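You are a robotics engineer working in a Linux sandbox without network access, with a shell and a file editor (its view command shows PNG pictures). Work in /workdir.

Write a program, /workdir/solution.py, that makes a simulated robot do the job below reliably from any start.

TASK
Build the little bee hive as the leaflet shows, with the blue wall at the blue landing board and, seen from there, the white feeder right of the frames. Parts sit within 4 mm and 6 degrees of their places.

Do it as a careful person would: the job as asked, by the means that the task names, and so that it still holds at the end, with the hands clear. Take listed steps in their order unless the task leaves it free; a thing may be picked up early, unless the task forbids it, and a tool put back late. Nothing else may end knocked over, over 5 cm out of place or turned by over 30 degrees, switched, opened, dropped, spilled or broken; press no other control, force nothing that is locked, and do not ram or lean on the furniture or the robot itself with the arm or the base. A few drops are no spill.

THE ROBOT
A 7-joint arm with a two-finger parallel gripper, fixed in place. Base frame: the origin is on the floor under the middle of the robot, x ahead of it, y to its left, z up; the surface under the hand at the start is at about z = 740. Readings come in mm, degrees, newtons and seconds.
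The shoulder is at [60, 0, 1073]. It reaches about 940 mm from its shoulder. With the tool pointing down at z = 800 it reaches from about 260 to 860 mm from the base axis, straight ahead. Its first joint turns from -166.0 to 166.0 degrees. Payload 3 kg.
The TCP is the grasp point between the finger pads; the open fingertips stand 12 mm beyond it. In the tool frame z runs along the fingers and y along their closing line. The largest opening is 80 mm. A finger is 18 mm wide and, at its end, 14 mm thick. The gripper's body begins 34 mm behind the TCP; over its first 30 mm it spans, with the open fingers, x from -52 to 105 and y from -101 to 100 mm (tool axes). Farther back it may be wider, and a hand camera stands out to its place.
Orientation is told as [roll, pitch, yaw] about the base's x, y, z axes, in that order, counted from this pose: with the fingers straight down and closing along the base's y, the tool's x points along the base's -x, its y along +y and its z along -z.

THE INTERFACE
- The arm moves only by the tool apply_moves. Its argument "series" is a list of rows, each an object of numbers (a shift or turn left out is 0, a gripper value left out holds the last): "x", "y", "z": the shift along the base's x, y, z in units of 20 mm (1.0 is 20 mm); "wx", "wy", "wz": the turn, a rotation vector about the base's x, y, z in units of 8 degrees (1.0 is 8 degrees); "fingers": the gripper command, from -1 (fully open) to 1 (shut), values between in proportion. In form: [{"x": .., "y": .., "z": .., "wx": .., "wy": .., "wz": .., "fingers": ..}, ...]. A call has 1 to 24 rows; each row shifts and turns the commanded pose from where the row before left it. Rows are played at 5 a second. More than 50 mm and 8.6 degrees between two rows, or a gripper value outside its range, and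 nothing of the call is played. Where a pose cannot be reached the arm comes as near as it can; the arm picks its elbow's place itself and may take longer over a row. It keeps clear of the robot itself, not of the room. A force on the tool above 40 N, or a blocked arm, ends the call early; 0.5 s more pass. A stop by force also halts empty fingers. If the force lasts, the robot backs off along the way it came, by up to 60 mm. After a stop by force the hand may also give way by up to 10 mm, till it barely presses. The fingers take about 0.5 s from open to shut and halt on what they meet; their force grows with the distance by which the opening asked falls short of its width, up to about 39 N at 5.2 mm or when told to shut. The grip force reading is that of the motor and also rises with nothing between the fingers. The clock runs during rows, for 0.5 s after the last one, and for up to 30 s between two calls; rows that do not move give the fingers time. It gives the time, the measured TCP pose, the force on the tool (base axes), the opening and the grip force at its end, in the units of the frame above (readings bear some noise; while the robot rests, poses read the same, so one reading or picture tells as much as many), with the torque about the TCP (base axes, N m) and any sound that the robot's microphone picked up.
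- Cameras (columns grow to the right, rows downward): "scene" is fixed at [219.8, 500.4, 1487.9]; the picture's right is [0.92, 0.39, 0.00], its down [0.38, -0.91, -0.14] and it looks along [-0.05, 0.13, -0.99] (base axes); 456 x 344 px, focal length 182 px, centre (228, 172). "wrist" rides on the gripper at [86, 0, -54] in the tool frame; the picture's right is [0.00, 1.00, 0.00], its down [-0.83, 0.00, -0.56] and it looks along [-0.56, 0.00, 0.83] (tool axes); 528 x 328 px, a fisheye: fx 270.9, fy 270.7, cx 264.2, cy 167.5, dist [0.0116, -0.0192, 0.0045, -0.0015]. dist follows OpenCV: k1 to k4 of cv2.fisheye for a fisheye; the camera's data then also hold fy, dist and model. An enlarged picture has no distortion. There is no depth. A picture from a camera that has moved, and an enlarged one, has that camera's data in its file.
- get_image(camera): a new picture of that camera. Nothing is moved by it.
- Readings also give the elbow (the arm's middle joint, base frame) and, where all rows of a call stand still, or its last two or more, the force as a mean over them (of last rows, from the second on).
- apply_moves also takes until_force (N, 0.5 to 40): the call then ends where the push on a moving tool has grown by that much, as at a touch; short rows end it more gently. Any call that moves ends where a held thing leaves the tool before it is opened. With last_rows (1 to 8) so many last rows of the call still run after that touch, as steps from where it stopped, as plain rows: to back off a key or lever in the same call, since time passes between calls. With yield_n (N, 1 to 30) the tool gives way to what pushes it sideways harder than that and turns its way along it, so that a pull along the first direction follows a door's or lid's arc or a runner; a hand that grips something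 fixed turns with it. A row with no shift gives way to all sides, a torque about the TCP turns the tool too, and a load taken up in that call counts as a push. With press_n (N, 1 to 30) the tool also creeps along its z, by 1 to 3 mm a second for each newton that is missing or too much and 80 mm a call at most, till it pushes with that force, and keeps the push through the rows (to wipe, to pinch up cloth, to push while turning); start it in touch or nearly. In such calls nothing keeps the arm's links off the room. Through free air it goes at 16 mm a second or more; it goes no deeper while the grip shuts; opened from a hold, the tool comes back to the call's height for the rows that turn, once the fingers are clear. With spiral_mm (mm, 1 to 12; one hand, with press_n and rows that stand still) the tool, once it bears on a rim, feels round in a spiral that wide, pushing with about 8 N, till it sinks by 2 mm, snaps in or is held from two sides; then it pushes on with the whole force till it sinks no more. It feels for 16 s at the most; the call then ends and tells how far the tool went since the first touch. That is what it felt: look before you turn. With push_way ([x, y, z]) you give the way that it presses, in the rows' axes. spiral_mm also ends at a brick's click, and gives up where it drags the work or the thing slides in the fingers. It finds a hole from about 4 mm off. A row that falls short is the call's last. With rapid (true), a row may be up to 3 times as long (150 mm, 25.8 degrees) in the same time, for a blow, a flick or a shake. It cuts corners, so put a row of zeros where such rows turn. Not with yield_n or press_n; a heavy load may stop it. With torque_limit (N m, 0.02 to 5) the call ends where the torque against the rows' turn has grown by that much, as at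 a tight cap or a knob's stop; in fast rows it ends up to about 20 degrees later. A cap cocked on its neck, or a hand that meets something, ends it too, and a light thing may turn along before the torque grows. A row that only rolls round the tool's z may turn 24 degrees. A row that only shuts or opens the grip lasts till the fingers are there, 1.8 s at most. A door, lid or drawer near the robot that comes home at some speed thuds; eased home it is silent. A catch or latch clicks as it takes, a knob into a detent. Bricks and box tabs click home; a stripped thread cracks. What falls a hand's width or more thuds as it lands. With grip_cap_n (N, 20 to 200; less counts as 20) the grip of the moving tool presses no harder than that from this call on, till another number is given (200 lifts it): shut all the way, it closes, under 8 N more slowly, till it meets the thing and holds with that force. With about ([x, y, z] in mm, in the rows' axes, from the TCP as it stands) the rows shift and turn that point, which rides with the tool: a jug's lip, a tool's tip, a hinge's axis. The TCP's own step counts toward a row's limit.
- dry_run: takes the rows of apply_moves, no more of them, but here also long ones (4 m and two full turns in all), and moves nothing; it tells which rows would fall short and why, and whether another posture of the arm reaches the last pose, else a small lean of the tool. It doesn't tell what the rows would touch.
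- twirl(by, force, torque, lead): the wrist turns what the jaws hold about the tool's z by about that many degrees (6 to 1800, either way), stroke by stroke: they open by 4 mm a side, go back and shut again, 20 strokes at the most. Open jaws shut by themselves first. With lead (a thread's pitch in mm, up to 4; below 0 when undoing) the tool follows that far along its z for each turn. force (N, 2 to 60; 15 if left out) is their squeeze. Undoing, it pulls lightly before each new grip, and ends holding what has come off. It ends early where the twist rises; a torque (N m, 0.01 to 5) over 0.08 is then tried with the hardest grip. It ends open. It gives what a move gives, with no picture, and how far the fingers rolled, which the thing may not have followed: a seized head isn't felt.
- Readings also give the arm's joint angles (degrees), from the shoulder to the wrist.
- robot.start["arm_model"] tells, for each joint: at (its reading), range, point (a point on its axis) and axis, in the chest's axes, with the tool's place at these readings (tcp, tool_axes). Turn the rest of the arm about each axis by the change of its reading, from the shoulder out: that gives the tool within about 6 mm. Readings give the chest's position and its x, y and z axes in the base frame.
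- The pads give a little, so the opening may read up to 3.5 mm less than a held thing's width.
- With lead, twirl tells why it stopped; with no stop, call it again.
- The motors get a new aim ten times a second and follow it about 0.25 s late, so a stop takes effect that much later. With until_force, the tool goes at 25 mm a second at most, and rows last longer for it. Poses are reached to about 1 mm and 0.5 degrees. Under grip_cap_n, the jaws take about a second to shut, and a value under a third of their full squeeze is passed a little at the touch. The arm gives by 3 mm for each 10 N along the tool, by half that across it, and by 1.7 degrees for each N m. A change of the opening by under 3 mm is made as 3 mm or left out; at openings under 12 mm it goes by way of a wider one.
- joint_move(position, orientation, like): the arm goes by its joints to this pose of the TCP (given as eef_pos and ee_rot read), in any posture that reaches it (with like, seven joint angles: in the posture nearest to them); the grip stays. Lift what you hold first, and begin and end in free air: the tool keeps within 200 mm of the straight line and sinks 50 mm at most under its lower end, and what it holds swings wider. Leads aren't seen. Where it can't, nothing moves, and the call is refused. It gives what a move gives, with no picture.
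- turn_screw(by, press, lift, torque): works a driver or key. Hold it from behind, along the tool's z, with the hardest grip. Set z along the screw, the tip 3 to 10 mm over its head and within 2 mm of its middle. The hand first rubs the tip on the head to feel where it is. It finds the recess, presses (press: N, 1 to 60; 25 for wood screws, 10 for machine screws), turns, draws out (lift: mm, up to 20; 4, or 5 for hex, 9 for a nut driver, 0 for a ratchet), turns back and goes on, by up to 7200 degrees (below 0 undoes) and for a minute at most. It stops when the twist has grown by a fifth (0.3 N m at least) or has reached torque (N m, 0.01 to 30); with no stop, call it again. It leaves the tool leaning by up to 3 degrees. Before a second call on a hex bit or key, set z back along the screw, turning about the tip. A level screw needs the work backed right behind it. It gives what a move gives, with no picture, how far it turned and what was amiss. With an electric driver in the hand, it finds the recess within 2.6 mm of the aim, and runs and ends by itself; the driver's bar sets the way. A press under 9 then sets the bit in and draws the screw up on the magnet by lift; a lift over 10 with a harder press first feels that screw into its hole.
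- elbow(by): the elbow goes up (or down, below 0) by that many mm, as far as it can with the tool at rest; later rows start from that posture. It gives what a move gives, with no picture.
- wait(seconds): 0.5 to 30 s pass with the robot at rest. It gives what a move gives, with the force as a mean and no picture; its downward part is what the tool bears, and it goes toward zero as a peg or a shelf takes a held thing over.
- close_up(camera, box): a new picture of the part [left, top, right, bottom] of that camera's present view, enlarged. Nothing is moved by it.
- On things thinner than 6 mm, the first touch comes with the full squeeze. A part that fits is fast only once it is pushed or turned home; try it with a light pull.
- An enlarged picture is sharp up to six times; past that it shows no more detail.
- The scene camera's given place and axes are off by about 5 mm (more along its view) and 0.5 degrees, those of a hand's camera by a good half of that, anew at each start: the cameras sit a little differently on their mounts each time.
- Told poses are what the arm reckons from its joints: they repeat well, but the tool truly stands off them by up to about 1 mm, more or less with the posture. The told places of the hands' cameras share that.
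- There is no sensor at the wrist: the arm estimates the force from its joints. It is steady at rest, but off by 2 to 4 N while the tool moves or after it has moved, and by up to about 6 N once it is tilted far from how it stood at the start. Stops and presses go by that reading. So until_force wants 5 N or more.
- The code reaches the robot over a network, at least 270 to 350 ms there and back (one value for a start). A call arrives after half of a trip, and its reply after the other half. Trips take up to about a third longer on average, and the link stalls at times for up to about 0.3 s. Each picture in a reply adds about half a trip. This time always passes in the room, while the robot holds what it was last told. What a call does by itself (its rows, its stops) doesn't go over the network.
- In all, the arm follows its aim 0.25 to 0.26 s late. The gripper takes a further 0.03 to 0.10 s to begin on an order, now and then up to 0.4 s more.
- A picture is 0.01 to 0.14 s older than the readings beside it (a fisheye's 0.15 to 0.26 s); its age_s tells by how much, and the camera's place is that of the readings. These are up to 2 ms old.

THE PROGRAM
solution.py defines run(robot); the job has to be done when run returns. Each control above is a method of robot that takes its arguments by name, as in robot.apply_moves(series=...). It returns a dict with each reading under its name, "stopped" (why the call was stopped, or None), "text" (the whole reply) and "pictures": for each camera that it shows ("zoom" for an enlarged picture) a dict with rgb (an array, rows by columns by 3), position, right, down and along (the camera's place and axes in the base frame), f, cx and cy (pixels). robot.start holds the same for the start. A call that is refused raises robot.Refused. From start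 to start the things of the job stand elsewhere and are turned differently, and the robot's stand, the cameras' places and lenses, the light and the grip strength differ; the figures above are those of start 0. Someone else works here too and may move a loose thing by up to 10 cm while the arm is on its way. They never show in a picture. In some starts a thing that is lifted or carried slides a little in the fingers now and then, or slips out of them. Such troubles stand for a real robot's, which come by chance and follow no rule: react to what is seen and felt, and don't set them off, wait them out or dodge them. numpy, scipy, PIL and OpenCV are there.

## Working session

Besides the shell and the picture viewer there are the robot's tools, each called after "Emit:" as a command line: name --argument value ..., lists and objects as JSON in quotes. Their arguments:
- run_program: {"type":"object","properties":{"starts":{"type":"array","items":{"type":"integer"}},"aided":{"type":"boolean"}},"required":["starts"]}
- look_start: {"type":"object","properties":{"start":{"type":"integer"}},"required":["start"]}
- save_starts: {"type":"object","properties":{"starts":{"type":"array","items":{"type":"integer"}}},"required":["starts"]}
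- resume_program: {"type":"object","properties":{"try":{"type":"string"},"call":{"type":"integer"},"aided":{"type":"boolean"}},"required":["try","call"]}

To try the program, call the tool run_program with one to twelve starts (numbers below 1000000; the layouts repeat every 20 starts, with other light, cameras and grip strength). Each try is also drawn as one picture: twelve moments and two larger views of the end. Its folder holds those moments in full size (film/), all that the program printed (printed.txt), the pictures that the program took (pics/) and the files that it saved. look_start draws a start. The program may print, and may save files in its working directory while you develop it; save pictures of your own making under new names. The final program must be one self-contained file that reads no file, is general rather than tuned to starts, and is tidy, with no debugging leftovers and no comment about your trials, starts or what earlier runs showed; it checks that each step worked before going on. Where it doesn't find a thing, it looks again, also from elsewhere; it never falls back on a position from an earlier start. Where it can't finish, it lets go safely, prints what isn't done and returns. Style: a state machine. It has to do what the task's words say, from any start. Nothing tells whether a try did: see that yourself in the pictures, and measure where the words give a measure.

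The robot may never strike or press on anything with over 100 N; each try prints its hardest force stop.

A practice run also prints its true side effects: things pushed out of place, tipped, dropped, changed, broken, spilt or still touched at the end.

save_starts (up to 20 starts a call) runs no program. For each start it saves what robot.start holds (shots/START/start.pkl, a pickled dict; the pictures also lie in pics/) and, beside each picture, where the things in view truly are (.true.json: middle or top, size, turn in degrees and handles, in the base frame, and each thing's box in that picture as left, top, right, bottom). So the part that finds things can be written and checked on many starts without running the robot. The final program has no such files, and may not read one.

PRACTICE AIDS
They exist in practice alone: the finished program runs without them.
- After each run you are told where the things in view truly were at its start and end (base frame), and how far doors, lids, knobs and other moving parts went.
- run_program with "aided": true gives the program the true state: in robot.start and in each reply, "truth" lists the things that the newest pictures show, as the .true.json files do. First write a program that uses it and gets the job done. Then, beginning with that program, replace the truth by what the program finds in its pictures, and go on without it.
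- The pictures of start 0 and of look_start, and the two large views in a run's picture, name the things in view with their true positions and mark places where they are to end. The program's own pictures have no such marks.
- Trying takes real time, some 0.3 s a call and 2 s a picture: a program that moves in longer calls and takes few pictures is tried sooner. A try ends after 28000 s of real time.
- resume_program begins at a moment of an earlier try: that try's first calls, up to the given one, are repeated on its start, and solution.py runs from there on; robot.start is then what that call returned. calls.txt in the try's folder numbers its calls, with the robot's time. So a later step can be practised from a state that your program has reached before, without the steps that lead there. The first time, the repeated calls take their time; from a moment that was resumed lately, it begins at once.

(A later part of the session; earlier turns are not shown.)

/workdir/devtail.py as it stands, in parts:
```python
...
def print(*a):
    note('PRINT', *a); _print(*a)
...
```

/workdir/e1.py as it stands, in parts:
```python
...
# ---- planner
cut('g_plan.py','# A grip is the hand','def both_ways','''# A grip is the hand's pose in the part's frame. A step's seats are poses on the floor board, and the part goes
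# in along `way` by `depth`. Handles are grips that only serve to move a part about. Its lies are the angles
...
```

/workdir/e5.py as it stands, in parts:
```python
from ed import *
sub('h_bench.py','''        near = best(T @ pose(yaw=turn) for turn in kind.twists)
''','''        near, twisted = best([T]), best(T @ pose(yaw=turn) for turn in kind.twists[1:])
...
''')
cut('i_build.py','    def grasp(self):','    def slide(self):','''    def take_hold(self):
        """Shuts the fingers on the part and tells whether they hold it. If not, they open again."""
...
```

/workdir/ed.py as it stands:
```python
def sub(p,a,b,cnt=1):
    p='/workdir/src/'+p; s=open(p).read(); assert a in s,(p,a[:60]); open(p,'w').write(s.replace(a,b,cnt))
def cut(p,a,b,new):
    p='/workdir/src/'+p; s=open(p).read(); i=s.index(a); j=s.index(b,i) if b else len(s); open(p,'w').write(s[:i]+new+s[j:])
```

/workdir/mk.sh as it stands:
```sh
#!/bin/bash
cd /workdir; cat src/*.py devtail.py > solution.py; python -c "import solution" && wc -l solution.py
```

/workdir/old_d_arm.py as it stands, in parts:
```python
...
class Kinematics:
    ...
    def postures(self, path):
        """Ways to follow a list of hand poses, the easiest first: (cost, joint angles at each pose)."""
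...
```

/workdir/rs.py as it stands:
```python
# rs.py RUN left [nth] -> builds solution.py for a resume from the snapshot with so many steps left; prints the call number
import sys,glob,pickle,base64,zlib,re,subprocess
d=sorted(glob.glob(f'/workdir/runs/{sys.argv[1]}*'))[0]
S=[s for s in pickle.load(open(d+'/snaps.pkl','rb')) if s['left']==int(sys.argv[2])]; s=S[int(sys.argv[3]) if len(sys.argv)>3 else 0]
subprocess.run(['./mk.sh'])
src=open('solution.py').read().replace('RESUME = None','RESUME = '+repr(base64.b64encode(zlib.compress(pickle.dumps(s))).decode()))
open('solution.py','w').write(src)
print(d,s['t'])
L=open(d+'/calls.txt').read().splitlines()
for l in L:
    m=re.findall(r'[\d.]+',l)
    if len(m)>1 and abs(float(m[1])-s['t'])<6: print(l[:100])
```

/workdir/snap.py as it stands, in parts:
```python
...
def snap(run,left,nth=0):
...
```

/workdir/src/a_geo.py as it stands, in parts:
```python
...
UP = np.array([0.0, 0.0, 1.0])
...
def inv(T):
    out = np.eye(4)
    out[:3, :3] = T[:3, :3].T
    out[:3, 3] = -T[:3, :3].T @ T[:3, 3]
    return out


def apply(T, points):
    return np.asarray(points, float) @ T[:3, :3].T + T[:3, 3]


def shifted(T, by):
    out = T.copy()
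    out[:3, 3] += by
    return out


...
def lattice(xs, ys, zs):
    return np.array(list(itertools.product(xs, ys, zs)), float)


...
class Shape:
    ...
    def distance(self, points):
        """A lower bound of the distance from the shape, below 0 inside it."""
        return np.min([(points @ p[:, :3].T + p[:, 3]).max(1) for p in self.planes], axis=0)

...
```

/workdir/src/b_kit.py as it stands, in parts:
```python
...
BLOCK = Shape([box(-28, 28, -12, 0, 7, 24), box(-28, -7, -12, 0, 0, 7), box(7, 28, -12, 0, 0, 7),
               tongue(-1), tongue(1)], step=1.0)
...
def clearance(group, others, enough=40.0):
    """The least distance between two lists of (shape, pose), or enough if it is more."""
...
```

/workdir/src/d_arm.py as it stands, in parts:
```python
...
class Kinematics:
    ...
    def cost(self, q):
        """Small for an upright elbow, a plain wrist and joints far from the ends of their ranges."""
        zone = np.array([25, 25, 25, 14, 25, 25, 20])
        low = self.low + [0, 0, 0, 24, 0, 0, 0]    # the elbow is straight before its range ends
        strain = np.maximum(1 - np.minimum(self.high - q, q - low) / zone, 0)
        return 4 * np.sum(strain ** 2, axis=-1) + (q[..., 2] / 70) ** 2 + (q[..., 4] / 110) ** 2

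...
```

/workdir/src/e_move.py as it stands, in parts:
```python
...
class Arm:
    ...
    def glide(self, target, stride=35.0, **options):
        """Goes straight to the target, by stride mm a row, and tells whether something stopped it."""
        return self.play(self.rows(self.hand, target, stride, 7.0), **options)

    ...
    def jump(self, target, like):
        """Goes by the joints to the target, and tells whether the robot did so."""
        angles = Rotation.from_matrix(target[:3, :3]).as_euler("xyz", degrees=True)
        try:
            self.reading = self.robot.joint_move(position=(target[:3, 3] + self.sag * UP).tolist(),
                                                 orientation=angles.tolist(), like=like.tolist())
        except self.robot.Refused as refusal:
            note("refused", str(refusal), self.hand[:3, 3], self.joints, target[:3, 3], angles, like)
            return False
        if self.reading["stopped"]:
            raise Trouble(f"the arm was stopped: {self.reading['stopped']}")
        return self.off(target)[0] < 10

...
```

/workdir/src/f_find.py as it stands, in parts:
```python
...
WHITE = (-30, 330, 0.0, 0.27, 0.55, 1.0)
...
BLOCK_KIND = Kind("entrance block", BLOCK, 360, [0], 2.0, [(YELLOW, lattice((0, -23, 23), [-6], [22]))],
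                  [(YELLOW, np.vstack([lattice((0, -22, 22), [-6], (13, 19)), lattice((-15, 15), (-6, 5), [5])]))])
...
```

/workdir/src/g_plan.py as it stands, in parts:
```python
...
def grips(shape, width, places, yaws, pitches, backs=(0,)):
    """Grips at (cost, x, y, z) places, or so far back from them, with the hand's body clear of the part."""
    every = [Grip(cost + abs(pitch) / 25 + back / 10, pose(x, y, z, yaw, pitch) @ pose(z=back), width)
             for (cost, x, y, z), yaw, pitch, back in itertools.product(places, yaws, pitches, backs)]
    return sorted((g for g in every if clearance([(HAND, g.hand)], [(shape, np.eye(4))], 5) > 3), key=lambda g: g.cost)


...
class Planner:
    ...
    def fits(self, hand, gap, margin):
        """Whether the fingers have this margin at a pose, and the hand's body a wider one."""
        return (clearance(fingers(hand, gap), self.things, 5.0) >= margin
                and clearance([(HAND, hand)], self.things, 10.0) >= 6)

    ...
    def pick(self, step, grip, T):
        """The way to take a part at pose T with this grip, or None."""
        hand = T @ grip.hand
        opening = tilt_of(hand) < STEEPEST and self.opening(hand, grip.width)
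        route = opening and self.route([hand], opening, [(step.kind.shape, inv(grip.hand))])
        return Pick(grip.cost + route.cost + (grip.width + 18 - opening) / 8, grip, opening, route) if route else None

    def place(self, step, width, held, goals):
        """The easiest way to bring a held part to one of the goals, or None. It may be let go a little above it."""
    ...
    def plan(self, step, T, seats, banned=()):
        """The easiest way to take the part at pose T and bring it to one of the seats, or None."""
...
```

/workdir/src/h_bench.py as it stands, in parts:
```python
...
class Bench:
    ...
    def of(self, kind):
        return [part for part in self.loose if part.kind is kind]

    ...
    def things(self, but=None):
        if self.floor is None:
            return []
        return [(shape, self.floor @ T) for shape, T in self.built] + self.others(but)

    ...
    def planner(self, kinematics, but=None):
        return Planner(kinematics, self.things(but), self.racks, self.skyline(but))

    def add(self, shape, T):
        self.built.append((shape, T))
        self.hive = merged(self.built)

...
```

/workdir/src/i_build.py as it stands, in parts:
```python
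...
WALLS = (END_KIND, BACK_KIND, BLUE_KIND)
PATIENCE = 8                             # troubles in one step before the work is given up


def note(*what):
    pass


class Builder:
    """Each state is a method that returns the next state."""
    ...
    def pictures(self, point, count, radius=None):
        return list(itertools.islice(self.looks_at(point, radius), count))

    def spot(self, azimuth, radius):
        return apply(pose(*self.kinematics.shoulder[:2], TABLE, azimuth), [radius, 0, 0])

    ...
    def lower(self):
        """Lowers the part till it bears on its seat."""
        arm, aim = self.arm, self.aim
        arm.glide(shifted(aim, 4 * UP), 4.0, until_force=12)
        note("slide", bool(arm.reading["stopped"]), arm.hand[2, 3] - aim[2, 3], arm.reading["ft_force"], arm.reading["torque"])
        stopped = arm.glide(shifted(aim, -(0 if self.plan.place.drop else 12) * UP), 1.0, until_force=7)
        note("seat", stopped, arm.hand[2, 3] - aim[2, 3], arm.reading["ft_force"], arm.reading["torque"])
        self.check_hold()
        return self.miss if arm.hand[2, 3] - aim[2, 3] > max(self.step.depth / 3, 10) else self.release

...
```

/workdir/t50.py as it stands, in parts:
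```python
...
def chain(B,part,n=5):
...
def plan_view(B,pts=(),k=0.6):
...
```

```bash
cd /workdir && cat > fin.py <<'E'
import glob,re
src=''.join(open(f).read() for f in sorted(glob.glob('src/*.py')))
src=src.replace('def note(*what):\n    pass\n\n\n','')
src=''.join(l for l in src.splitlines(True) if not l.lstrip().startswith('note('))
src=src.replace(' as refusal:',':')
open('final.py','w').write(src)
for i,l in enumerate(src.splitlines(),1):
    if len(l)>120: print(i,len(l),l.strip()[:150])
print(len(src.splitlines()),'lines')
E
python fin.py; python -m pyflakes final.py 2>&1 | head; python - <<'E'
import ast,re
src=open('/workdir/final.py').read(); t=ast.parse(src)
names=set()
for n in ast.walk(t):
    if isinstance(n,(ast.FunctionDef,ast.ClassDef)): names.add(n.name)
    if isinstance(n,ast.Name) and isinstance(n.ctx,ast.Store): names.add(n.id)
    if isinstance(n,ast.Attribute) and isinstance(n.ctx,ast.Store): names.add(n.attr)
print([n for n in names if len(re.findall(r'\b'+n+r'\b',src))<2])
for f in ast.walk(t):
    if isinstance(f,ast.FunctionDef):
        st={n.id for n in ast.walk(f) if isinstance(n,ast.Name) and isinstance(n.ctx,ast.Store)}|{a.arg for a in f.args.args}
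        ld={n.id for n in ast.walk(f) if isinstance(n,ast.Name) and isinstance(n.ctx,ast.Load)}
        if st-ld-{'_','self'}: print(f.name,st-ld-{'_','self'})
attrs={n.attr for n in ast.walk(t) if isinstance(n,ast.Attribute) and isinstance(n.ctx,ast.Store)}
print(attrs-{n.attr for n in ast.walk(t) if isinstance(n,ast.Attribute) and isinstance(n.ctx,ast.Load)})
E
```

```text
771 122 [(WHITE, np.vstack([lattice((-62, -69, 62, 69), [0], [-5]), lattice((-42, 0, 42), [0], (-45, -75))]))])
1081 122 block_handles = (grips(BLOCK, 56, [(0, 0, -4, 17)], across, leans) + grips(BLOCK, 12, [(1, 0, -6, 26)], halves, leans)
1273 122 or not any(self.fits(goal @ g.hand, g.width + 14, 1.5) and self.pick(step, g, goal) for g in barred)):
1419 121 room = np.min([shape.distance(apply(inv(T), places + 5 * UP)) for shape, T in self.things(part) + self.racks], 0)
1508 126 arm.jump(target, min(postures, key=lambda q: np.abs(q - arm.joints).max() / 10 + self.kinematics.cost(q)))
1553 124 for views in itertools.chain([scene], (self.pictures(self.spot(a, 560), 1) for a in (60, 20, -20, -60, 100, -100))):
2041 lines
python3.13: No module named pyflakes
[]
lower {'stopped'}
set()
```

```bash
cd /workdir && cat > e6.py <<'E'
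from ed import *
sub('f_find.py','''                   [(WHITE, np.vstack([lattice((-62, -69, 62, 69), [0], [-5]), lattice((-42, 0, 42), [0], (-45, -75))]))])
''','''                   [(WHITE, np.vstack([lattice((-62, -69, 62, 69), [0], [-5]),
                                       lattice((-42, 0, 42), [0], (-45, -75))]))])
''')
sub('g_plan.py','''    block_handles = (grips(BLOCK, 56, [(0, 0, -4, 17)], across, leans) + grips(BLOCK, 12, [(1, 0, -6, 26)], halves, leans)
''','''    block_handles = (grips(BLOCK, 56, [(0, 0, -4, 17)], across, leans)
                     + grips(BLOCK, 12, [(1, 0, -6, 26)], halves, leans)
''')
sub('g_plan.py','''                    or not any(self.fits(goal @ g.hand, g.width + 14, 1.5) and self.pick(step, g, goal) for g in barred)):
''','''                    or not any(self.fits(goal @ g.hand, g.width + 14, 1.5) and self.pick(step, g, goal)
                               for g in barred)):
''')
sub('h_bench.py','''        room = np.min([shape.distance(apply(inv(T), places + 5 * UP)) for shape, T in self.things(part) + self.racks], 0)
''','''        obstacles = self.things(part) + self.racks
        room = np.min([shape.distance(apply(inv(T), places + 5 * UP)) for shape, T in obstacles], axis=0)
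''')
sub('i_build.py','''                    arm.jump(target, min(postures, key=lambda q: np.abs(q - arm.joints).max() / 10 + self.kinematics.cost(q)))
''','''                    costs = [np.abs(q - arm.joints).max() / 10 + self.kinematics.cost(q) for q in postures]
                    arm.jump(target, postures[np.argmin(costs)])
''')
sub('i_build.py','''        for views in itertools.chain([scene], (self.pictures(self.spot(a, 560), 1) for a in (60, 20, -20, -60, 100, -100))):
''','''        round_trip = (self.pictures(self.spot(azimuth, 560), 1) for azimuth in (60, 20, -20, -60, 100, -100))
        for views in itertools.chain([scene], round_trip):
''')
sub('i_build.py','''        stopped = arm.glide(shifted(aim, -(0 if self.plan.place.drop else 12) * UP), 1.0, until_force=7)
        note("seat", stopped,''','''        arm.glide(shifted(aim, -(0 if self.plan.place.drop else 12) * UP), 1.0, until_force=7)
        note("seat", bool(arm.reading["stopped"]),''')
E
python e6.py; python fin.py; ./mk.sh
```

```text
2047 lines
2133 solution.py
```

Emit:
run_program --starts '[100,111,112,113,114,115,116,118,110,109,117,119]'

```text
start 100: the program ran to its end; ended at 1152 s after 623 calls; force stops 0; side effects: none; picture: runs/031_start100/film.png
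truly, at the start (base frame, mm): hive floor board middle [274.0, 540.0, 752.0], turned 91.0 degrees; corner post middle [210.0, 693.0, 807.0], turned 0.0 degrees; corner post middle [270.0, 693.0, 807.0], turned 90.0 degrees; corner post middle [330.0, 693.0, 807.0], turned 0.0 degrees; corner post middle [390.0, 693.0, 807.0], turned 90.0 degrees; end wall middle [20.0, 384.0, 798.0], turned 0.0 degrees; end wall middle [20.0, 430.0, 798.0], turned 0.0 degrees; notched wall middle [20.0, 476.0, 798.0], turned 0.0 degrees; entrance wall middle [20.0, 522.0, 798.0], turned 0.0 degrees; comb frame middle [-84.0, 653.0, 796.0], turned 0.0 degrees; comb frame middle [-37.0, 653.0, 796.0], turned 0.0 degrees; comb frame middle [10.0, 653.0, 796.0], turned 0.0 degrees; comb frame middle [57.0, 653.0, 796.0], turned 0.0 degrees; syrup feeder middle [104.0, 653.0, 798.0], turned 0.0 degrees; entrance block middle [432.0, 463.0, 752.0], turned 56.0 degrees; crown board middle [607.0, 436.0, 751.0], turned -4.0 degrees
truly, at the end (base frame, mm): hive roof middle [259.0, 539.0, 903.0], turned 91.0 degrees; leaflet middle [219.0, 896.0, 873.0], turned 5.0 degrees
The hive is built.
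t=1151 cpu=111 shots=130

start 111: the program ran to its end; ended at 1192 s after 671 calls; force stops 0; side effects: none; picture: runs/031_start111/film.png
truly, at the start (base frame, mm): hive floor board middle [628.0, 204.0, 752.0], turned -45.0 degrees; corner post middle [674.0, 377.0, 807.0], turned -45.0 degrees; corner post middle [716.0, 334.0, 807.0], turned 45.0 degrees; corner post middle [759.0, 292.0, 807.0], turned -45.0 degrees; corner post middle [801.0, 250.0, 807.0], turned 45.0 degrees; end wall middle [321.0, 293.0, 798.0], turned -45.0 degrees; end wall middle [354.0, 325.0, 798.0], turned -45.0 degrees; notched wall middle [386.0, 358.0, 798.0], turned -45.0 degrees; entrance wall middle [419.0, 390.0, 798.0], turned -45.0 degrees; comb frame middle [438.0, 556.0, 796.0], turned -45.0 degrees; comb frame middle [471.0, 523.0, 796.0], turned -45.0 degrees; comb frame middle [504.0, 490.0, 796.0], turned -45.0 degrees; comb frame middle [537.0, 457.0, 796.0], turned -45.0 degrees; syrup feeder middle [571.0, 424.0, 798.0], turned -45.0 degrees; entrance block middle [400.0, 199.0, 752.0], turned 162.0 degrees; crown board middle [754.0, -47.0, 751.0], turned -39.0 degrees
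truly, at the end (base frame, mm): hive floor board middle [628.0, 204.0, 752.0], turned -45.0 degrees; corner post middle [615.0, 332.0, 807.0], turned 45.0 degrees; corner post middle [521.0, 239.0, 807.0], turned 135.0 degrees; end wall middle [569.0, 286.0, 816.0], turned -135.0 degrees; hive roof middle [640.0, 214.0, 903.0], turned 135.0 degrees; leaflet middle [900.0, 465.0, 873.0], turned -46.0 degrees
feeder: the arm was stopped: the held thing left the tool; the commanded pose is now the measured one
The hive is built.
t=1192 cpu=142 shots=138

start 112: the program ran to its end; ended at 1126 s after 635 calls; force stops 0; side effects: none; picture: runs/031_start112/film.png
truly, at the start (base frame, mm): hive floor board middle [327.0, 606.0, 752.0], turned 0.0 degrees; corner post middle [210.0, 743.0, 807.0], turned 0.0 degrees; corner post middle [270.0, 743.0, 807.0], turned 90.0 degrees; corner post middle [330.0, 743.0, 807.0], turned 0.0 degrees; corner post middle [390.0, 743.0, 807.0], turned 90.0 degrees; end wall middle [20.0, 434.0, 798.0], turned 0.0 degrees; end wall middle [20.0, 480.0, 798.0], turned 0.0 degrees; notched wall middle [20.0, 526.0, 798.0], turned 0.0 degrees; entrance wall middle [20.0, 572.0, 798.0], turned 0.0 degrees; comb frame middle [-84.0, 703.0, 796.0], turned 0.0 degrees; comb frame middle [-37.0, 703.0, 796.0], turned 0.0 degrees; comb frame middle [10.0, 703.0, 796.0], turned 0.0 degrees; comb frame middle [57.0, 703.0, 796.0], turned 0.0 degrees; syrup feeder middle [104.0, 703.0, 798.0], turned 0.0 degrees; entrance block middle [331.0, 450.0, 752.0], turned 2.0 degrees; crown board middle [598.0, 470.0, 751.0], turned 4.0 degrees
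truly, at the end (base frame, mm): hive floor board middle [327.0, 605.0, 752.0], turned 0.0 degrees; corner post middle [227.0, 686.0, 807.0], turned 90.0 degrees; corner post middle [227.0, 554.0, 807.0], turned 180.0 degrees; end wall middle [227.0, 620.0, 816.0], turned 90.0 degrees; hive roof middle [327.0, 619.0, 903.0], turned 180.0 degrees; leaflet middle [419.0, 955.0, 873.0], turned 1.0 degrees
post: it has moved
The hive is built.
t=1125 cpu=105 shots=130

start 113: the program ran to its end; ended at 1237 s after 694 calls; force stops 0; side effects: none; picture: runs/031_start113/film.png
truly, at the start (base frame, mm): hive floor board middle [453.0, -438.0, 752.0], turned -89.0 degrees; corner post middle [593.0, -360.0, 807.0], turned -90.0 degrees; corner post middle [593.0, -420.0, 807.0], turned 0.0 degrees; corner post middle [593.0, -480.0, 807.0], turned -90.0 degrees; corner post middle [593.0, -540.0, 807.0], turned 0.0 degrees; end wall middle [284.0, -170.0, 798.0], turned -90.0 degrees; end wall middle [330.0, -170.0, 798.0], turned -90.0 degrees; notched wall middle [376.0, -170.0, 798.0], turned -90.0 degrees; entrance wall middle [422.0, -170.0, 798.0], turned -90.0 degrees; comb frame middle [553.0, -66.0, 796.0], turned -90.0 degrees; comb frame middle [553.0, -113.0, 796.0], turned -90.0 degrees; comb frame middle [553.0, -160.0, 796.0], turned -90.0 degrees; comb frame middle [553.0, -207.0, 796.0], turned -90.0 degrees; syrup feeder middle [553.0, -254.0, 798.0], turned -90.0 degrees; entrance block middle [297.0, -272.0, 752.0], turned 17.0 degrees; crown board middle [332.0, -755.0, 751.0], turned -90.0 degrees
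truly, at the end (base frame, mm): hive floor board middle [453.0, -438.0, 752.0], turned -89.0 degrees; entrance block middle [397.0, -438.0, 776.0], turned -89.0 degrees; hive roof middle [467.0, -439.0, 903.0], turned 91.0 degrees; leaflet middle [815.0, -383.0, 873.0], turned -91.0 degrees
The hive is built.
t=1237 cpu=138 shots=143

start 114: the program ran to its end; ended at 1219 s after 693 calls; force stops 0; side effects: none; picture: runs/031_start114/film.png
truly, at the start (base frame, mm): hive floor board middle [288.0, 535.0, 752.0], turned 2.0 degrees; corner post middle [210.0, 693.0, 807.0], turned 0.0 degrees; corner post middle [270.0, 693.0, 807.0], turned 90.0 degrees; corner post middle [330.0, 693.0, 807.0], turned 0.0 degrees; corner post middle [390.0, 693.0, 807.0], turned 90.0 degrees; end wall middle [20.0, 384.0, 798.0], turned 0.0 degrees; end wall middle [20.0, 430.0, 798.0], turned 0.0 degrees; notched wall middle [20.0, 476.0, 798.0], turned 0.0 degrees; entrance wall middle [20.0, 522.0, 798.0], turned 0.0 degrees; comb frame middle [-84.0, 653.0, 796.0], turned 0.0 degrees; comb frame middle [-37.0, 653.0, 796.0], turned 0.0 degrees; comb frame middle [10.0, 653.0, 796.0], turned 0.0 degrees; comb frame middle [57.0, 653.0, 796.0], turned 0.0 degrees; syrup feeder middle [104.0, 653.0, 798.0], turned 0.0 degrees; entrance block middle [140.0, 372.0, 752.0], turned -100.0 degrees; crown board middle [586.0, 436.0, 751.0], turned 0.0 degrees
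truly, at the end (base frame, mm): hive floor board middle [288.0, 535.0, 752.0], turned 2.0 degrees; hive roof middle [285.0, 551.0, 903.0], turned -178.0 degrees; leaflet middle [293.0, 863.0, 873.0], turned 5.0 degrees
crown board: the arm was stopped: stopped in row 3: the held thing left the tool; the commanded pose is now the measured one
crown board: the arm was stopped: stopped in row 5: the held thing left the tool; the commanded pose is now the measured one
The hive is built.
t=1218 cpu=108 shots=142

start 115: the program ran to its end; ended at 1239 s after 692 calls; force stops 0; side effects: none; picture: runs/031_start115/film.png
truly, at the start (base frame, mm): hive floor board middle [435.0, -418.0, 752.0], turned -93.0 degrees; corner post middle [593.0, -310.0, 807.0], turned -90.0 degrees; corner post middle [593.0, -370.0, 807.0], turned 0.0 degrees; corner post middle [593.0, -430.0, 807.0], turned -90.0 degrees; corner post middle [593.0, -490.0, 807.0], turned 0.0 degrees; end wall middle [284.0, -120.0, 798.0], turned -90.0 degrees; end wall middle [330.0, -120.0, 798.0], turned -90.0 degrees; notched wall middle [376.0, -120.0, 798.0], turned -90.0 degrees; entrance wall middle [422.0, -120.0, 798.0], turned -90.0 degrees; comb frame middle [553.0, -16.0, 796.0], turned -90.0 degrees; comb frame middle [553.0, -63.0, 796.0], turned -90.0 degrees; comb frame middle [553.0, -110.0, 796.0], turned -90.0 degrees; comb frame middle [553.0, -157.0, 796.0], turned -90.0 degrees; syrup feeder middle [675.0, -203.0, 784.0], turned -176.0 degrees; entrance block middle [236.0, -257.0, 752.0], turned 86.0 degrees; crown board middle [359.0, -702.0, 751.0], turned -80.0 degrees
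truly, at the end (base frame, mm): hive floor board middle [435.0, -418.0, 752.0], turned -93.0 degrees; corner post middle [510.0, -523.0, 807.0], turned -93.0 degrees; corner post middle [378.0, -516.0, 807.0], turned 177.0 degrees; hive roof middle [450.0, -421.0, 903.0], turned 87.0 degrees; leaflet middle [827.0, -380.0, 873.0], turned -90.0 degrees
post: the arm was stopped: stopped in row 4: the held thing left the tool; the commanded pose is now the measured one
The hive is built.
t=1239 cpu=126 shots=148

start 116: the program ran to its end; ended at 875 s after 469 calls; force stops 0; side effects: none; picture: runs/031_start116/film.png
truly, at the start (base frame, mm): hive floor board middle [357.0, 532.0, 752.0], turned -2.0 degrees; corner post middle [260.0, 693.0, 807.0], turned 0.0 degrees; corner post middle [320.0, 693.0, 807.0], turned 90.0 degrees; corner post middle [380.0, 693.0, 807.0], turned 0.0 degrees; corner post middle [440.0, 693.0, 807.0], turned 90.0 degrees; end wall middle [70.0, 384.0, 798.0], turned 0.0 degrees; end wall middle [70.0, 430.0, 798.0], turned 0.0 degrees; notched wall middle [70.0, 476.0, 798.0], turned 0.0 degrees; entrance wall middle [70.0, 522.0, 798.0], turned 0.0 degrees; comb frame middle [-34.0, 653.0, 796.0], turned 0.0 degrees; comb frame middle [13.0, 653.0, 796.0], turned 0.0 degrees; comb frame middle [60.0, 653.0, 796.0], turned 0.0 degrees; comb frame middle [107.0, 653.0, 796.0], turned 0.0 degrees; syrup feeder middle [154.0, 653.0, 798.0], turned 0.0 degrees; entrance block middle [169.0, 384.0, 752.0], turned 76.0 degrees; crown board middle [692.0, 449.0, 751.0], turned 3.0 degrees
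truly, at the end (base frame, mm): hive floor board middle [357.0, 532.0, 752.0], turned -2.0 degrees; corner post middle [261.0, 616.0, 807.0], turned 87.0 degrees; corner post middle [461.0, 609.0, 807.0], turned -3.0 degrees; corner post middle [455.0, 477.0, 807.0], turned -93.0 degrees; corner post middle [255.0, 485.0, 807.0], turned 178.0 degrees; end wall middle [258.0, 550.0, 816.0], turned 88.0 degrees; end wall middle [458.0, 543.0, 816.0], turned 88.0 degrees; notched wall middle [361.0, 612.0, 816.0], turned -2.0 degrees; entrance wall middle [355.0, 481.0, 816.0], turned -2.0 degrees; comb frame middle [-34.0, 653.0, 796.0], turned 0.0 degrees; comb frame middle [13.0, 653.0, 796.0], turned 0.0 degrees; comb frame middle [60.0, 653.0, 796.0], turned 0.0 degrees; comb frame middle [107.0, 653.0, 796.0], turned 0.0 degrees; syrup feeder middle [154.0, 653.0, 798.0], turned 0.0 degrees; entrance block middle [520.0, 473.0, 751.0], turned -27.0 degrees; crown board middle [692.0, 449.0, 751.0], turned 3.0 degrees
entrance block: it has moved
entrance block: the arm was stopped: stopped in row 4: the held thing left the tool; the commanded pose is now the measured one
entrance block: the arm was stopped: stopped in row 8: the held thing left the tool; the commanded pose is now the measured one
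entrance block: the arm was stopped: the held thing left the tool; the commanded pose is now the measured one
Not done: entrance block, frame, frame, frame, frame, feeder, crown board, plug, roof
t=874 cpu=135 shots=107

start 118: the program ran to its end; ended at 1204 s after 660 calls; force stops 0; side effects: none; picture: runs/031_start118/film.png
truly, at the start (base frame, mm): hive floor board middle [330.0, 551.0, 752.0], turned -3.0 degrees; corner post middle [260.0, 693.0, 807.0], turned 0.0 degrees; corner post middle [320.0, 693.0, 807.0], turned 90.0 degrees; corner post middle [380.0, 693.0, 807.0], turned 0.0 degrees; corner post middle [440.0, 693.0, 807.0], turned 90.0 degrees; end wall middle [70.0, 384.0, 798.0], turned 0.0 degrees; end wall middle [70.0, 430.0, 798.0], turned 0.0 degrees; notched wall middle [70.0, 476.0, 798.0], turned 0.0 degrees; entrance wall middle [70.0, 522.0, 798.0], turned 0.0 degrees; comb frame middle [-34.0, 653.0, 796.0], turned 0.0 degrees; comb frame middle [13.0, 653.0, 796.0], turned 0.0 degrees; comb frame middle [60.0, 653.0, 796.0], turned 0.0 degrees; comb frame middle [107.0, 653.0, 796.0], turned 0.0 degrees; syrup feeder middle [154.0, 653.0, 798.0], turned 0.0 degrees; entrance block middle [498.0, 452.0, 752.0], turned 30.0 degrees; crown board middle [676.0, 423.0, 751.0], turned 0.0 degrees
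truly, at the end (base frame, mm): hive floor board middle [329.0, 552.0, 752.0], turned -3.0 degrees; corner post middle [233.0, 639.0, 807.0], turned 87.0 degrees; corner post middle [226.0, 507.0, 807.0], turned 177.0 degrees; end wall middle [230.0, 573.0, 816.0], turned 87.0 degrees; hive roof middle [331.0, 568.0, 903.0], turned -3.0 degrees; leaflet middle [232.0, 881.0, 873.0], turned -11.0 degrees
The hive is built.
t=1204 cpu=123 shots=140

start 110: the program ran to its end; ended at 1084 s after 620 calls; force stops 0; side effects: none; picture: runs/031_start110/film.png
truly, at the start (base frame, mm): hive floor board middle [338.0, 458.0, 752.0], turned -4.0 degrees; corner post middle [260.0, 643.0, 807.0], turned 0.0 degrees; corner post middle [320.0, 643.0, 807.0], turned 90.0 degrees; corner post middle [380.0, 643.0, 807.0], turned 0.0 degrees; corner post middle [440.0, 643.0, 807.0], turned 90.0 degrees; end wall middle [70.0, 334.0, 798.0], turned 0.0 degrees; end wall middle [70.0, 380.0, 798.0], turned 0.0 degrees; notched wall middle [70.0, 426.0, 798.0], turned 0.0 degrees; entrance wall middle [70.0, 472.0, 798.0], turned 0.0 degrees; comb frame middle [-34.0, 603.0, 796.0], turned 0.0 degrees; comb frame middle [13.0, 603.0, 796.0], turned 0.0 degrees; comb frame middle [60.0, 603.0, 796.0], turned 0.0 degrees; comb frame middle [107.0, 603.0, 796.0], turned 0.0 degrees; syrup feeder middle [154.0, 603.0, 798.0], turned 0.0 degrees; entrance block middle [518.0, 384.0, 752.0], turned 145.0 degrees; crown board middle [726.0, 371.0, 751.0], turned -176.0 degrees
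truly, at the end (base frame, mm): hive roof middle [340.0, 473.0, 903.0], turned 176.0 degrees; leaflet middle [268.0, 796.0, 873.0], turned 1.0 degrees
The hive is built.
t=1083 cpu=96 shots=129

start 109: the program ran to its end; ended at 1358 s after 726 calls; force stops 0; side effects: none; picture: runs/031_start109/film.png
truly, at the start (base frame, mm): hive floor board middle [439.0, -352.0, 752.0], turned 95.0 degrees; corner post middle [593.0, -260.0, 807.0], turned -90.0 degrees; corner post middle [593.0, -320.0, 807.0], turned 0.0 degrees; corner post middle [593.0, -380.0, 807.0], turned -90.0 degrees; corner post middle [593.0, -440.0, 807.0], turned 0.0 degrees; end wall middle [284.0, -70.0, 798.0], turned -90.0 degrees; end wall middle [330.0, -70.0, 798.0], turned -90.0 degrees; notched wall middle [376.0, -70.0, 798.0], turned -90.0 degrees; entrance wall middle [422.0, -70.0, 798.0], turned -90.0 degrees; comb frame middle [553.0, 34.0, 796.0], turned -90.0 degrees; comb frame middle [553.0, -13.0, 796.0], turned -90.0 degrees; comb frame middle [553.0, -60.0, 796.0], turned -90.0 degrees; comb frame middle [553.0, -107.0, 796.0], turned -90.0 degrees; syrup feeder middle [553.0, -154.0, 798.0], turned -90.0 degrees; entrance block middle [276.0, -279.0, 752.0], turned 169.0 degrees; crown board middle [320.0, -623.0, 751.0], turned -80.0 degrees
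truly, at the end (base frame, mm): hive floor board middle [437.0, -353.0, 752.0], turned 95.0 degrees; notched wall middle [357.0, -360.0, 816.0], turned -86.0 degrees; hive roof middle [422.0, -353.0, 903.0], turned -86.0 degrees; leaflet middle [807.0, -257.0, 873.0], turned -93.0 degrees
The hive is built.
t=1358 cpu=179 shots=163

start 117: the program ran to its end; ended at 1117 s after 636 calls; force stops 0; side effects: none; picture: runs/031_start117/film.png
truly, at the start (base frame, mm): hive floor board middle [558.0, 264.0, 752.0], turned -45.0 degrees; corner post middle [603.0, 448.0, 807.0], turned -45.0 degrees; corner post middle [646.0, 405.0, 807.0], turned 45.0 degrees; corner post middle [688.0, 363.0, 807.0], turned -45.0 degrees; corner post middle [730.0, 320.0, 807.0], turned 45.0 degrees; end wall middle [250.0, 363.0, 798.0], turned -45.0 degrees; end wall middle [283.0, 396.0, 798.0], turned -45.0 degrees; notched wall middle [315.0, 429.0, 798.0], turned -45.0 degrees; entrance wall middle [348.0, 461.0, 798.0], turned -45.0 degrees; comb frame middle [367.0, 627.0, 796.0], turned -45.0 degrees; comb frame middle [400.0, 594.0, 796.0], turned -45.0 degrees; comb frame middle [433.0, 561.0, 796.0], turned -45.0 degrees; comb frame middle [467.0, 528.0, 796.0], turned -45.0 degrees; syrup feeder middle [500.0, 494.0, 798.0], turned -45.0 degrees; entrance block middle [344.0, 302.0, 752.0], turned 3.0 degrees; crown board middle [686.0, 26.0, 751.0], turned -44.0 degrees
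truly, at the end (base frame, mm): hive floor board middle [558.0, 265.0, 752.0], turned -45.0 degrees; corner post middle [545.0, 393.0, 807.0], turned 45.0 degrees; corner post middle [452.0, 301.0, 807.0], turned 135.0 degrees; end wall middle [499.0, 347.0, 816.0], turned -135.0 degrees; hive roof middle [569.0, 276.0, 903.0], turned 135.0 degrees; leaflet middle [759.0, 574.0, 873.0], turned -44.0 degrees
The hive is built.
t=1117 cpu=91 shots=128

start 119: the program ran to its end; ended at 1111 s after 638 calls; force stops 0; side effects: none; picture: runs/031_start119/film.png
truly, at the start (base frame, mm): hive floor board middle [333.0, 470.0, 752.0], turned 91.0 degrees; corner post middle [210.0, 643.0, 807.0], turned 0.0 degrees; corner post middle [270.0, 643.0, 807.0], turned 90.0 degrees; corner post middle [330.0, 643.0, 807.0], turned 0.0 degrees; corner post middle [390.0, 643.0, 807.0], turned 90.0 degrees; end wall middle [20.0, 334.0, 798.0], turned 0.0 degrees; end wall middle [20.0, 380.0, 798.0], turned 0.0 degrees; notched wall middle [20.0, 426.0, 798.0], turned 0.0 degrees; entrance wall middle [20.0, 472.0, 798.0], turned 0.0 degrees; comb frame middle [-84.0, 603.0, 796.0], turned 0.0 degrees; comb frame middle [-37.0, 603.0, 796.0], turned 0.0 degrees; comb frame middle [10.0, 603.0, 796.0], turned 0.0 degrees; comb frame middle [57.0, 603.0, 796.0], turned 0.0 degrees; syrup feeder middle [104.0, 603.0, 798.0], turned 0.0 degrees; entrance block middle [139.0, 368.0, 752.0], turned 156.0 degrees; crown board middle [587.0, 378.0, 751.0], turned -7.0 degrees
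truly, at the end (base frame, mm): hive floor board middle [332.0, 470.0, 752.0], turned 91.0 degrees; hive roof middle [317.0, 469.0, 903.0], turned -89.0 degrees; leaflet middle [222.0, 832.0, 873.0], turned 11.0 degrees
The hive is built.
t=1110 cpu=108 shots=132
```

```bash
cd /workdir; grep -v "hint" runs/031_start116/notes.txt | grep -v "STATE \(align\|enter\|lower\|carry\|lift\|grasp\|approach\|release\|verify\|advance\)" | tr '\n' '~' | sed 's/~   shot \([0-9]*\)/ #\1/g' | tr '~' '\n' | awk '/plan entrance block/{f=1} f' | grep -v "^[0-9]* leg" | cut -c1-140 | head -90
```

```text
550 plan entrance block slide 0.23 0.22 [0.,-4.,17.] 15. 0. #71
558 there 0.91 [0.11,-0.72,-0.] 0.17 #72
560 there 0.91 [-0.07,-0.61,-0.] 0.08
570 gap False 55.9 [0.81,0.35] [-1.2,0.4,-0.2]
570 STATE slide
577 STATE choose
577 plan entrance block build 1.93 0.92 [0.,-16.5,18.] 30. 0. #73
582 there 0.82 [-0.01,0.87,-0.] 0.14 #74
585 there 0. [-0.82,0.46,-0.] -0.31
585 PRINT entrance block: it has moved
588 STATE search #75 #76 #77 #78
604 seek 0.81 [194.14,462.2,740.] 53.53 0.
604 hive 0. 0.86 [-0.6,-0.23] 0.01
604 STATE choose
604 plan entrance block slide 0.32 0.29 [0.,-6.,26.] 15. 0. #79
618 there 0.81 [0.38,-0.3,0.] -0.02 #80
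620 there 0.8 [-0.01,-0.09,-0.] -0.02
630 gap False 11.8 [0.53,0.2] [-1.7,-0.1,0.4]
630 STATE slide
637 STATE choose
637 plan entrance block build 2.46 0.92 [0.,-16.5,18.] 30. 0. #81
644 there 0.9 [0.31,0.95,-0.] 0.27 #82
646 there 0.83 [0.5,-0.21,-0.] 0.04
657 gap False 55.9 [0.74,0.13] [-1.6,-1.2,-0.8]
660 PRINT entrance block: the arm was stopped: stopped in row 4: the held thing left the tool; the commanded pose is now the measured one
660 STATE recover
660 dropped from [171.77,422.66,854.53] rest [172.17,424.37,740.]
661 STATE search #83 #84 #85 #86
679 seek 0.9 [188.47,320.17,754.7] 30.37 127.76
679 hive 0. 0.85 [-0.02,0.04] -0.07
679 STATE choose
679 plan entrance block set down 9.09 0.73 [-0.,-9.95,7.05] 135. 0. #87
703 there 0.91 [0.26,0.25,-0.32] 0.04 #88
706 there 0.88 [-0.35,0.1,-0.13] 0.01
716 gap False 55.9 [0.65,0.32] [0.,1.,-0.6] #89 #90
730 held 0.92 [-0.04,-0.76,0.27] 0.21 False
730 stray [0.02,-0.46,-0.]
734 entry [0.,0.] False 35.18 [-0.7,0.,-1.3] [0.21,-0.03,-0.03]
736 slide False 3.68 [-1.6,0.6,-0.3] [0.22,-0.2,0.02]
739 seat True 0.08 [-1.7,0.4,2.] [0.14,-0.17,0.04]
745 STATE search #91 #92 #93 #94
761 seek 0.91 [528.99,411.17,764.] -179.59 180.
761 hive 0. 0.88 [0.41,0.54] 0.03
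761 STATE choose
761 plan entrance block set down 11.86 2.1 [-0.,-5.,-2.] 180. 0.
774 there 0.9 [-0.22,0.46,0.] -0.11 #96
776 there 0.82 [-0.15,0.04,0.] 0.02
786 gap False 55.5 [0.72,0.32] [-1.,0.1,-1.2]
790 PRINT entrance block: the arm was stopped: stopped in row 8: the held thing left the tool; the commanded pose is now the measured one
790 STATE recover
790 dropped from [529.14,410.91,952.66] rest [529.35,411.67,764.]
790 STATE search
808 seek 0.81 [516.34,362.58,752.] 166.23 90.
808 hive 0. 0.88 [0.05,0.05] 0.02
808 STATE choose
808 plan entrance block set down 6.3 1.24 [-0.,2.,12.] 90. 0. #101
835 there 0.89 [-0.18,-0.,-0.25] 0. #102
837 there 0.9 [-0.06,-0.,-0.71] 0.
848 gap False 55.5 [0.89,0.1] [-1.5,-1.,-1.2]
857 PRINT entrance block: the arm was stopped: the held thing left the tool; the commanded pose is now the measured one
857 STATE recover
857 dropped from [518.25,403.59,925.7] rest [516.33,361.58,752.]
858 STATE search #103 #104 #105 #106
874 seek 0.85 [526.42,482.67,752.] -27.29 90.
874 hive 0. 0.84 [-0.,-0.08] -0.05
874 STATE choose
874 STATE withdraw
874 STATE report
874 PRINT Not done: entrance block, frame, frame, frame, frame, feeder, crown board, plug, roof
```

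```bash
cd /workdir && python - <<'E'
import glob,re
n=0
for d in sorted(glob.glob('runs/0*')):
    try: L=[l.strip() for l in open(d+'/notes.txt') if 'shot' not in l]
    except: continue
    if not any(' cal ' in l for l in L[:40]): continue
    n+=1
    for i,l in enumerate(L):
        if 'dropped from' in l:
            st=[x.split()[-1] for x in L[:i] if 'STATE' in x][-2]
            k=[x for x in L[:i] if 'PRINT' in x][-1].split('PRINT')[1].split(':')[0]
            a,b=[eval(x) for x in re.findall(r'\[.*?\]',l)]
            sk=[x for x in L[i:i+14] if ' seek ' in x]
            sk=next((x for x in sk if float(x.split()[2])>0.5),sk[-1] if sk else '')
            w=sk.split()
            print(d[5:],k,st,f'dxy {((a[0]-b[0])**2+(a[1]-b[1])**2)**.5:.0f} dz {a[2]-b[2]:.0f} ->',w[2:3],'z',w[3].split(',')[-1] if len(w)>3 else '', 'tilt',w[-1] if w else '')
print(n,'runs')
E
```

```text
011_start13  post recover dxy 1 dz 131 -> [] z  tilt 
011_start2  frame recover dxy 2 dz 78 -> [] z  tilt 
014_start25  post carry dxy 177 dz 182 -> ['0.8'] z 781.9] tilt 19.
018_start41  post carry dxy 83 dz 186 -> ['0.82'] z 758.02] tilt 0.31
019_start45  notched wall lift dxy 0 dz 93 -> ['0.7'] z 747.3] tilt 6.9
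019_start45  frame lift dxy 0 dz 20 -> ['0.84'] z 841.4] tilt 1.09
019_start48  post lift dxy 1 dz 94 -> ['0.84'] z 763.13] tilt 0.34
020_start49  entrance block lift dxy 2 dz 109 -> ['0.92'] z 763.46] tilt 179.64
020_start56  frame lift dxy 1 dz 85 -> ['0.86'] z 841.25] tilt 0.96
020_start58  frame lift dxy 1 dz 20 -> ['0.84'] z 840.83] tilt 0.09
020_start59  end wall lift dxy 0 dz 25 -> ['0.68'] z 746.52] tilt 5.89
020_start59  entrance block lift dxy 0 dz 20 -> ['0.87'] z 739.77] tilt 0.59
022_start70  frame lift dxy 1 dz 20 -> ['0.88'] z 841.72] tilt 0.92
022_start70  crown board lift dxy 8 dz 147 -> ['0.88'] z 740.] tilt 0.
025_start61  frame lift dxy 0 dz 20 -> ['0.78'] z 840.93] tilt 0.89
025_start63  feeder lift dxy 1 dz 105 -> ['0.82'] z 841.76] tilt 0.16
025_start63  feeder lower dxy 269 dz 35 -> ['0.89'] z 868.79] tilt 0.46
025_start64  blue wall lift dxy 1 dz 116 -> ['0.82'] z 745.98] tilt 4.5
031_start111  feeder carry dxy 180 dz 175 -> ['0.81'] z 955.2] tilt 0.7
031_start114  crown board lift dxy 1 dz 90 -> ['0.88'] z 740.] tilt 0.
031_start114  crown board lift dxy 0 dz 128 -> ['0.87'] z 740.] tilt 0.
031_start115  post lift dxy 0 dz 104 -> ['0.82'] z 763.91] tilt 0.32
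031_start116  entrance block lift dxy 2 dz 115 -> ['0.9'] z 754.7] tilt 127.76
031_start116  entrance block lift dxy 1 dz 189 -> ['0.81'] z 752.] tilt 90.
031_start116  entrance block carry dxy 42 dz 174 -> ['0.85'] z 752.] tilt 90.
63 runs
```

```bash
cd /workdir && python - <<'E'
from ed import *
sub('i_build.py','PATIENCE = 8                             #','PATIENCE = 18                            #')
E
python rs.py 031_start116 9 -1
```

```text
2133 solution.py
/workdir/runs/031_start116 874.1
466 870.8 s joint_move
467 871.1 s close_up
468 874.1 s joint_move
469 874.5 s close_up
```

Emit:
resume_program --try "031_start116" --call 469

```text
start 116: the program ran to its end; ended at 1033 s after 72 calls; force stops 0; side effects: none; picture: runs/032_start116/film.png
truly, at the start (base frame, mm): hive floor board middle [357.0, 532.0, 752.0], turned -2.0 degrees; corner post middle [260.0, 693.0, 807.0], turned 0.0 degrees; corner post middle [320.0, 693.0, 807.0], turned 90.0 degrees; corner post middle [380.0, 693.0, 807.0], turned 0.0 degrees; corner post middle [440.0, 693.0, 807.0], turned 90.0 degrees; end wall middle [70.0, 384.0, 798.0], turned 0.0 degrees; end wall middle [70.0, 430.0, 798.0], turned 0.0 degrees; notched wall middle [70.0, 476.0, 798.0], turned 0.0 degrees; entrance wall middle [70.0, 522.0, 798.0], turned 0.0 degrees; comb frame middle [-34.0, 653.0, 796.0], turned 0.0 degrees; comb frame middle [13.0, 653.0, 796.0], turned 0.0 degrees; comb frame middle [60.0, 653.0, 796.0], turned 0.0 degrees; comb frame middle [107.0, 653.0, 796.0], turned 0.0 degrees; syrup feeder middle [154.0, 653.0, 798.0], turned 0.0 degrees; entrance block middle [169.0, 384.0, 752.0], turned 76.0 degrees; crown board middle [692.0, 449.0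, 751.0], turned 3.0 degrees
truly, at the end (base frame, mm): hive floor board middle [357.0, 532.0, 752.0], turned -2.0 degrees; corner post middle [261.0, 616.0, 807.0], turned 87.0 degrees; corner post middle [461.0, 609.0, 807.0], turned -3.0 degrees; corner post middle [455.0, 477.0, 807.0], turned -93.0 degrees; corner post middle [255.0, 485.0, 807.0], turned 178.0 degrees; end wall middle [258.0, 550.0, 816.0], turned 88.0 degrees; end wall middle [458.0, 543.0, 816.0], turned 88.0 degrees; notched wall middle [361.0, 612.0, 816.0], turned -2.0 degrees; entrance wall middle [355.0, 481.0, 816.0], turned -2.0 degrees; comb frame middle [-34.0, 653.0, 796.0], turned 0.0 degrees; comb frame middle [13.0, 653.0, 796.0], turned 0.0 degrees; comb frame middle [60.0, 653.0, 796.0], turned 0.0 degrees; comb frame middle [107.0, 653.0, 796.0], turned 0.0 degrees; syrup feeder middle [154.0, 653.0, 798.0], turned 0.0 degrees; entrance block middle [520.0, 473.0, 751.0], turned -27.0 degrees; crown board middle [692.0, 449.0, 751.0], turned 3.0 degrees
entrance block: there is no way to move it
entrance block: there is no way to move it
entrance block: there is no way to move it
entrance block: there is no way to move it
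entrance block: there is no way to move it
entrance block: there is no way to move it
entrance block: there is no way to move it
entrance block: there is no way to move it
Not done: entrance block, frame, frame, frame, frame, feeder, crown board, plug, roof
t=1032 cpu=35 shots=32
```

```bash
cd /workdir; grep "plan \|seek\|PRINT\|verify " runs/032_start116/notes.txt | cut -c1-130
```

```text
874 PRINT entrance block: there is no way to move it
892 seek 0.83 [526.56,482.73,752.] -27.41 90.
892 PRINT entrance block: there is no way to move it
912 seek 0.84 [526.46,482.83,752.] -27.35 90.
912 PRINT entrance block: there is no way to move it
932 seek 0.83 [526.43,482.79,752.] -27.3 90.
932 PRINT entrance block: there is no way to move it
952 seek 0.82 [526.59,482.7,752.] -27.29 90.
952 PRINT entrance block: there is no way to move it
973 seek 0.84 [526.49,482.68,752.] -27.38 90.
973 PRINT entrance block: there is no way to move it
993 seek 0.84 [526.55,482.72,752.] -27.45 90.
993 PRINT entrance block: there is no way to move it
1012 seek 0.82 [526.49,482.69,752.] -27.42 90.
1012 PRINT entrance block: there is no way to move it
1032 seek 0.84 [526.64,482.69,752.] -27.41 90.
1032 PRINT Not done: entrance block, frame, frame, frame, frame, feeder, crown board, plug, roof
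```

```bash
cd /workdir && export OMP_NUM_THREADS=1 && cat snap.py; python sv.py 032 "range(4)" 4 0.62 && python - <<'E'
from t50 import *
B=snap('032_start116',9,-1); part=B.bench.of(BLOCK_KIND)[0]
print(part.T.round(2)); print('ground',B.bench.ground.distance(part.T[None,:3,3]), 'clear',clearance([(BLOCK,part.T)],B.bench.planner(B.kinematics,part).things[1:],60))
im=plan_view(B,[part.T[:3,3]]); a=cv2.imread('pics/m.png'); im=im[150:600,:700]
out=np.full((a.shape[0]+im.shape[0],max(a.shape[1],im.shape[1]),3),255,np.uint8); out[:a.shape[0],:a.shape[1]]=a; out[a.shape[0]:,:im.shape[1]]=im; cv2.imwrite('pics/m.png',out)
E
```

```text
from sv import *
def snap(run,left,nth=0):
    s=[s for s in pickle.load(open(rundir(run)+'/snaps.pkl','rb')) if s['left']==left][nth]
    class R: start=s['start']; Refused=KeyError
    B=Builder(R()); B.arm.mount,B.arm.opening,B.bench.floor=s['mount'],s['opening'],s['floor']
    for T in s['built'][1:]: B.bench.add(B.todo.pop(0).kind.shape,T)
    B.bench.loose=[Part(KINDS[n],T) for n,T in s['loose']]
    B.bench.homes=[(KINDS[n],T) for n,T in s.get('homes',s['loose'])]; B.bench.racks=racks(B.bench.homes); B.bench.ground=Shape(s['ground'],step=500)
    return B
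[[  0.89  -0.    -0.46 526.64]
 [ -0.46  -0.    -0.89 482.69]
 [  0.     1.    -0.   752.  ]
 [  0.     0.     0.     1.  ]]
ground [-122.19] clear 12.561710152303426
```

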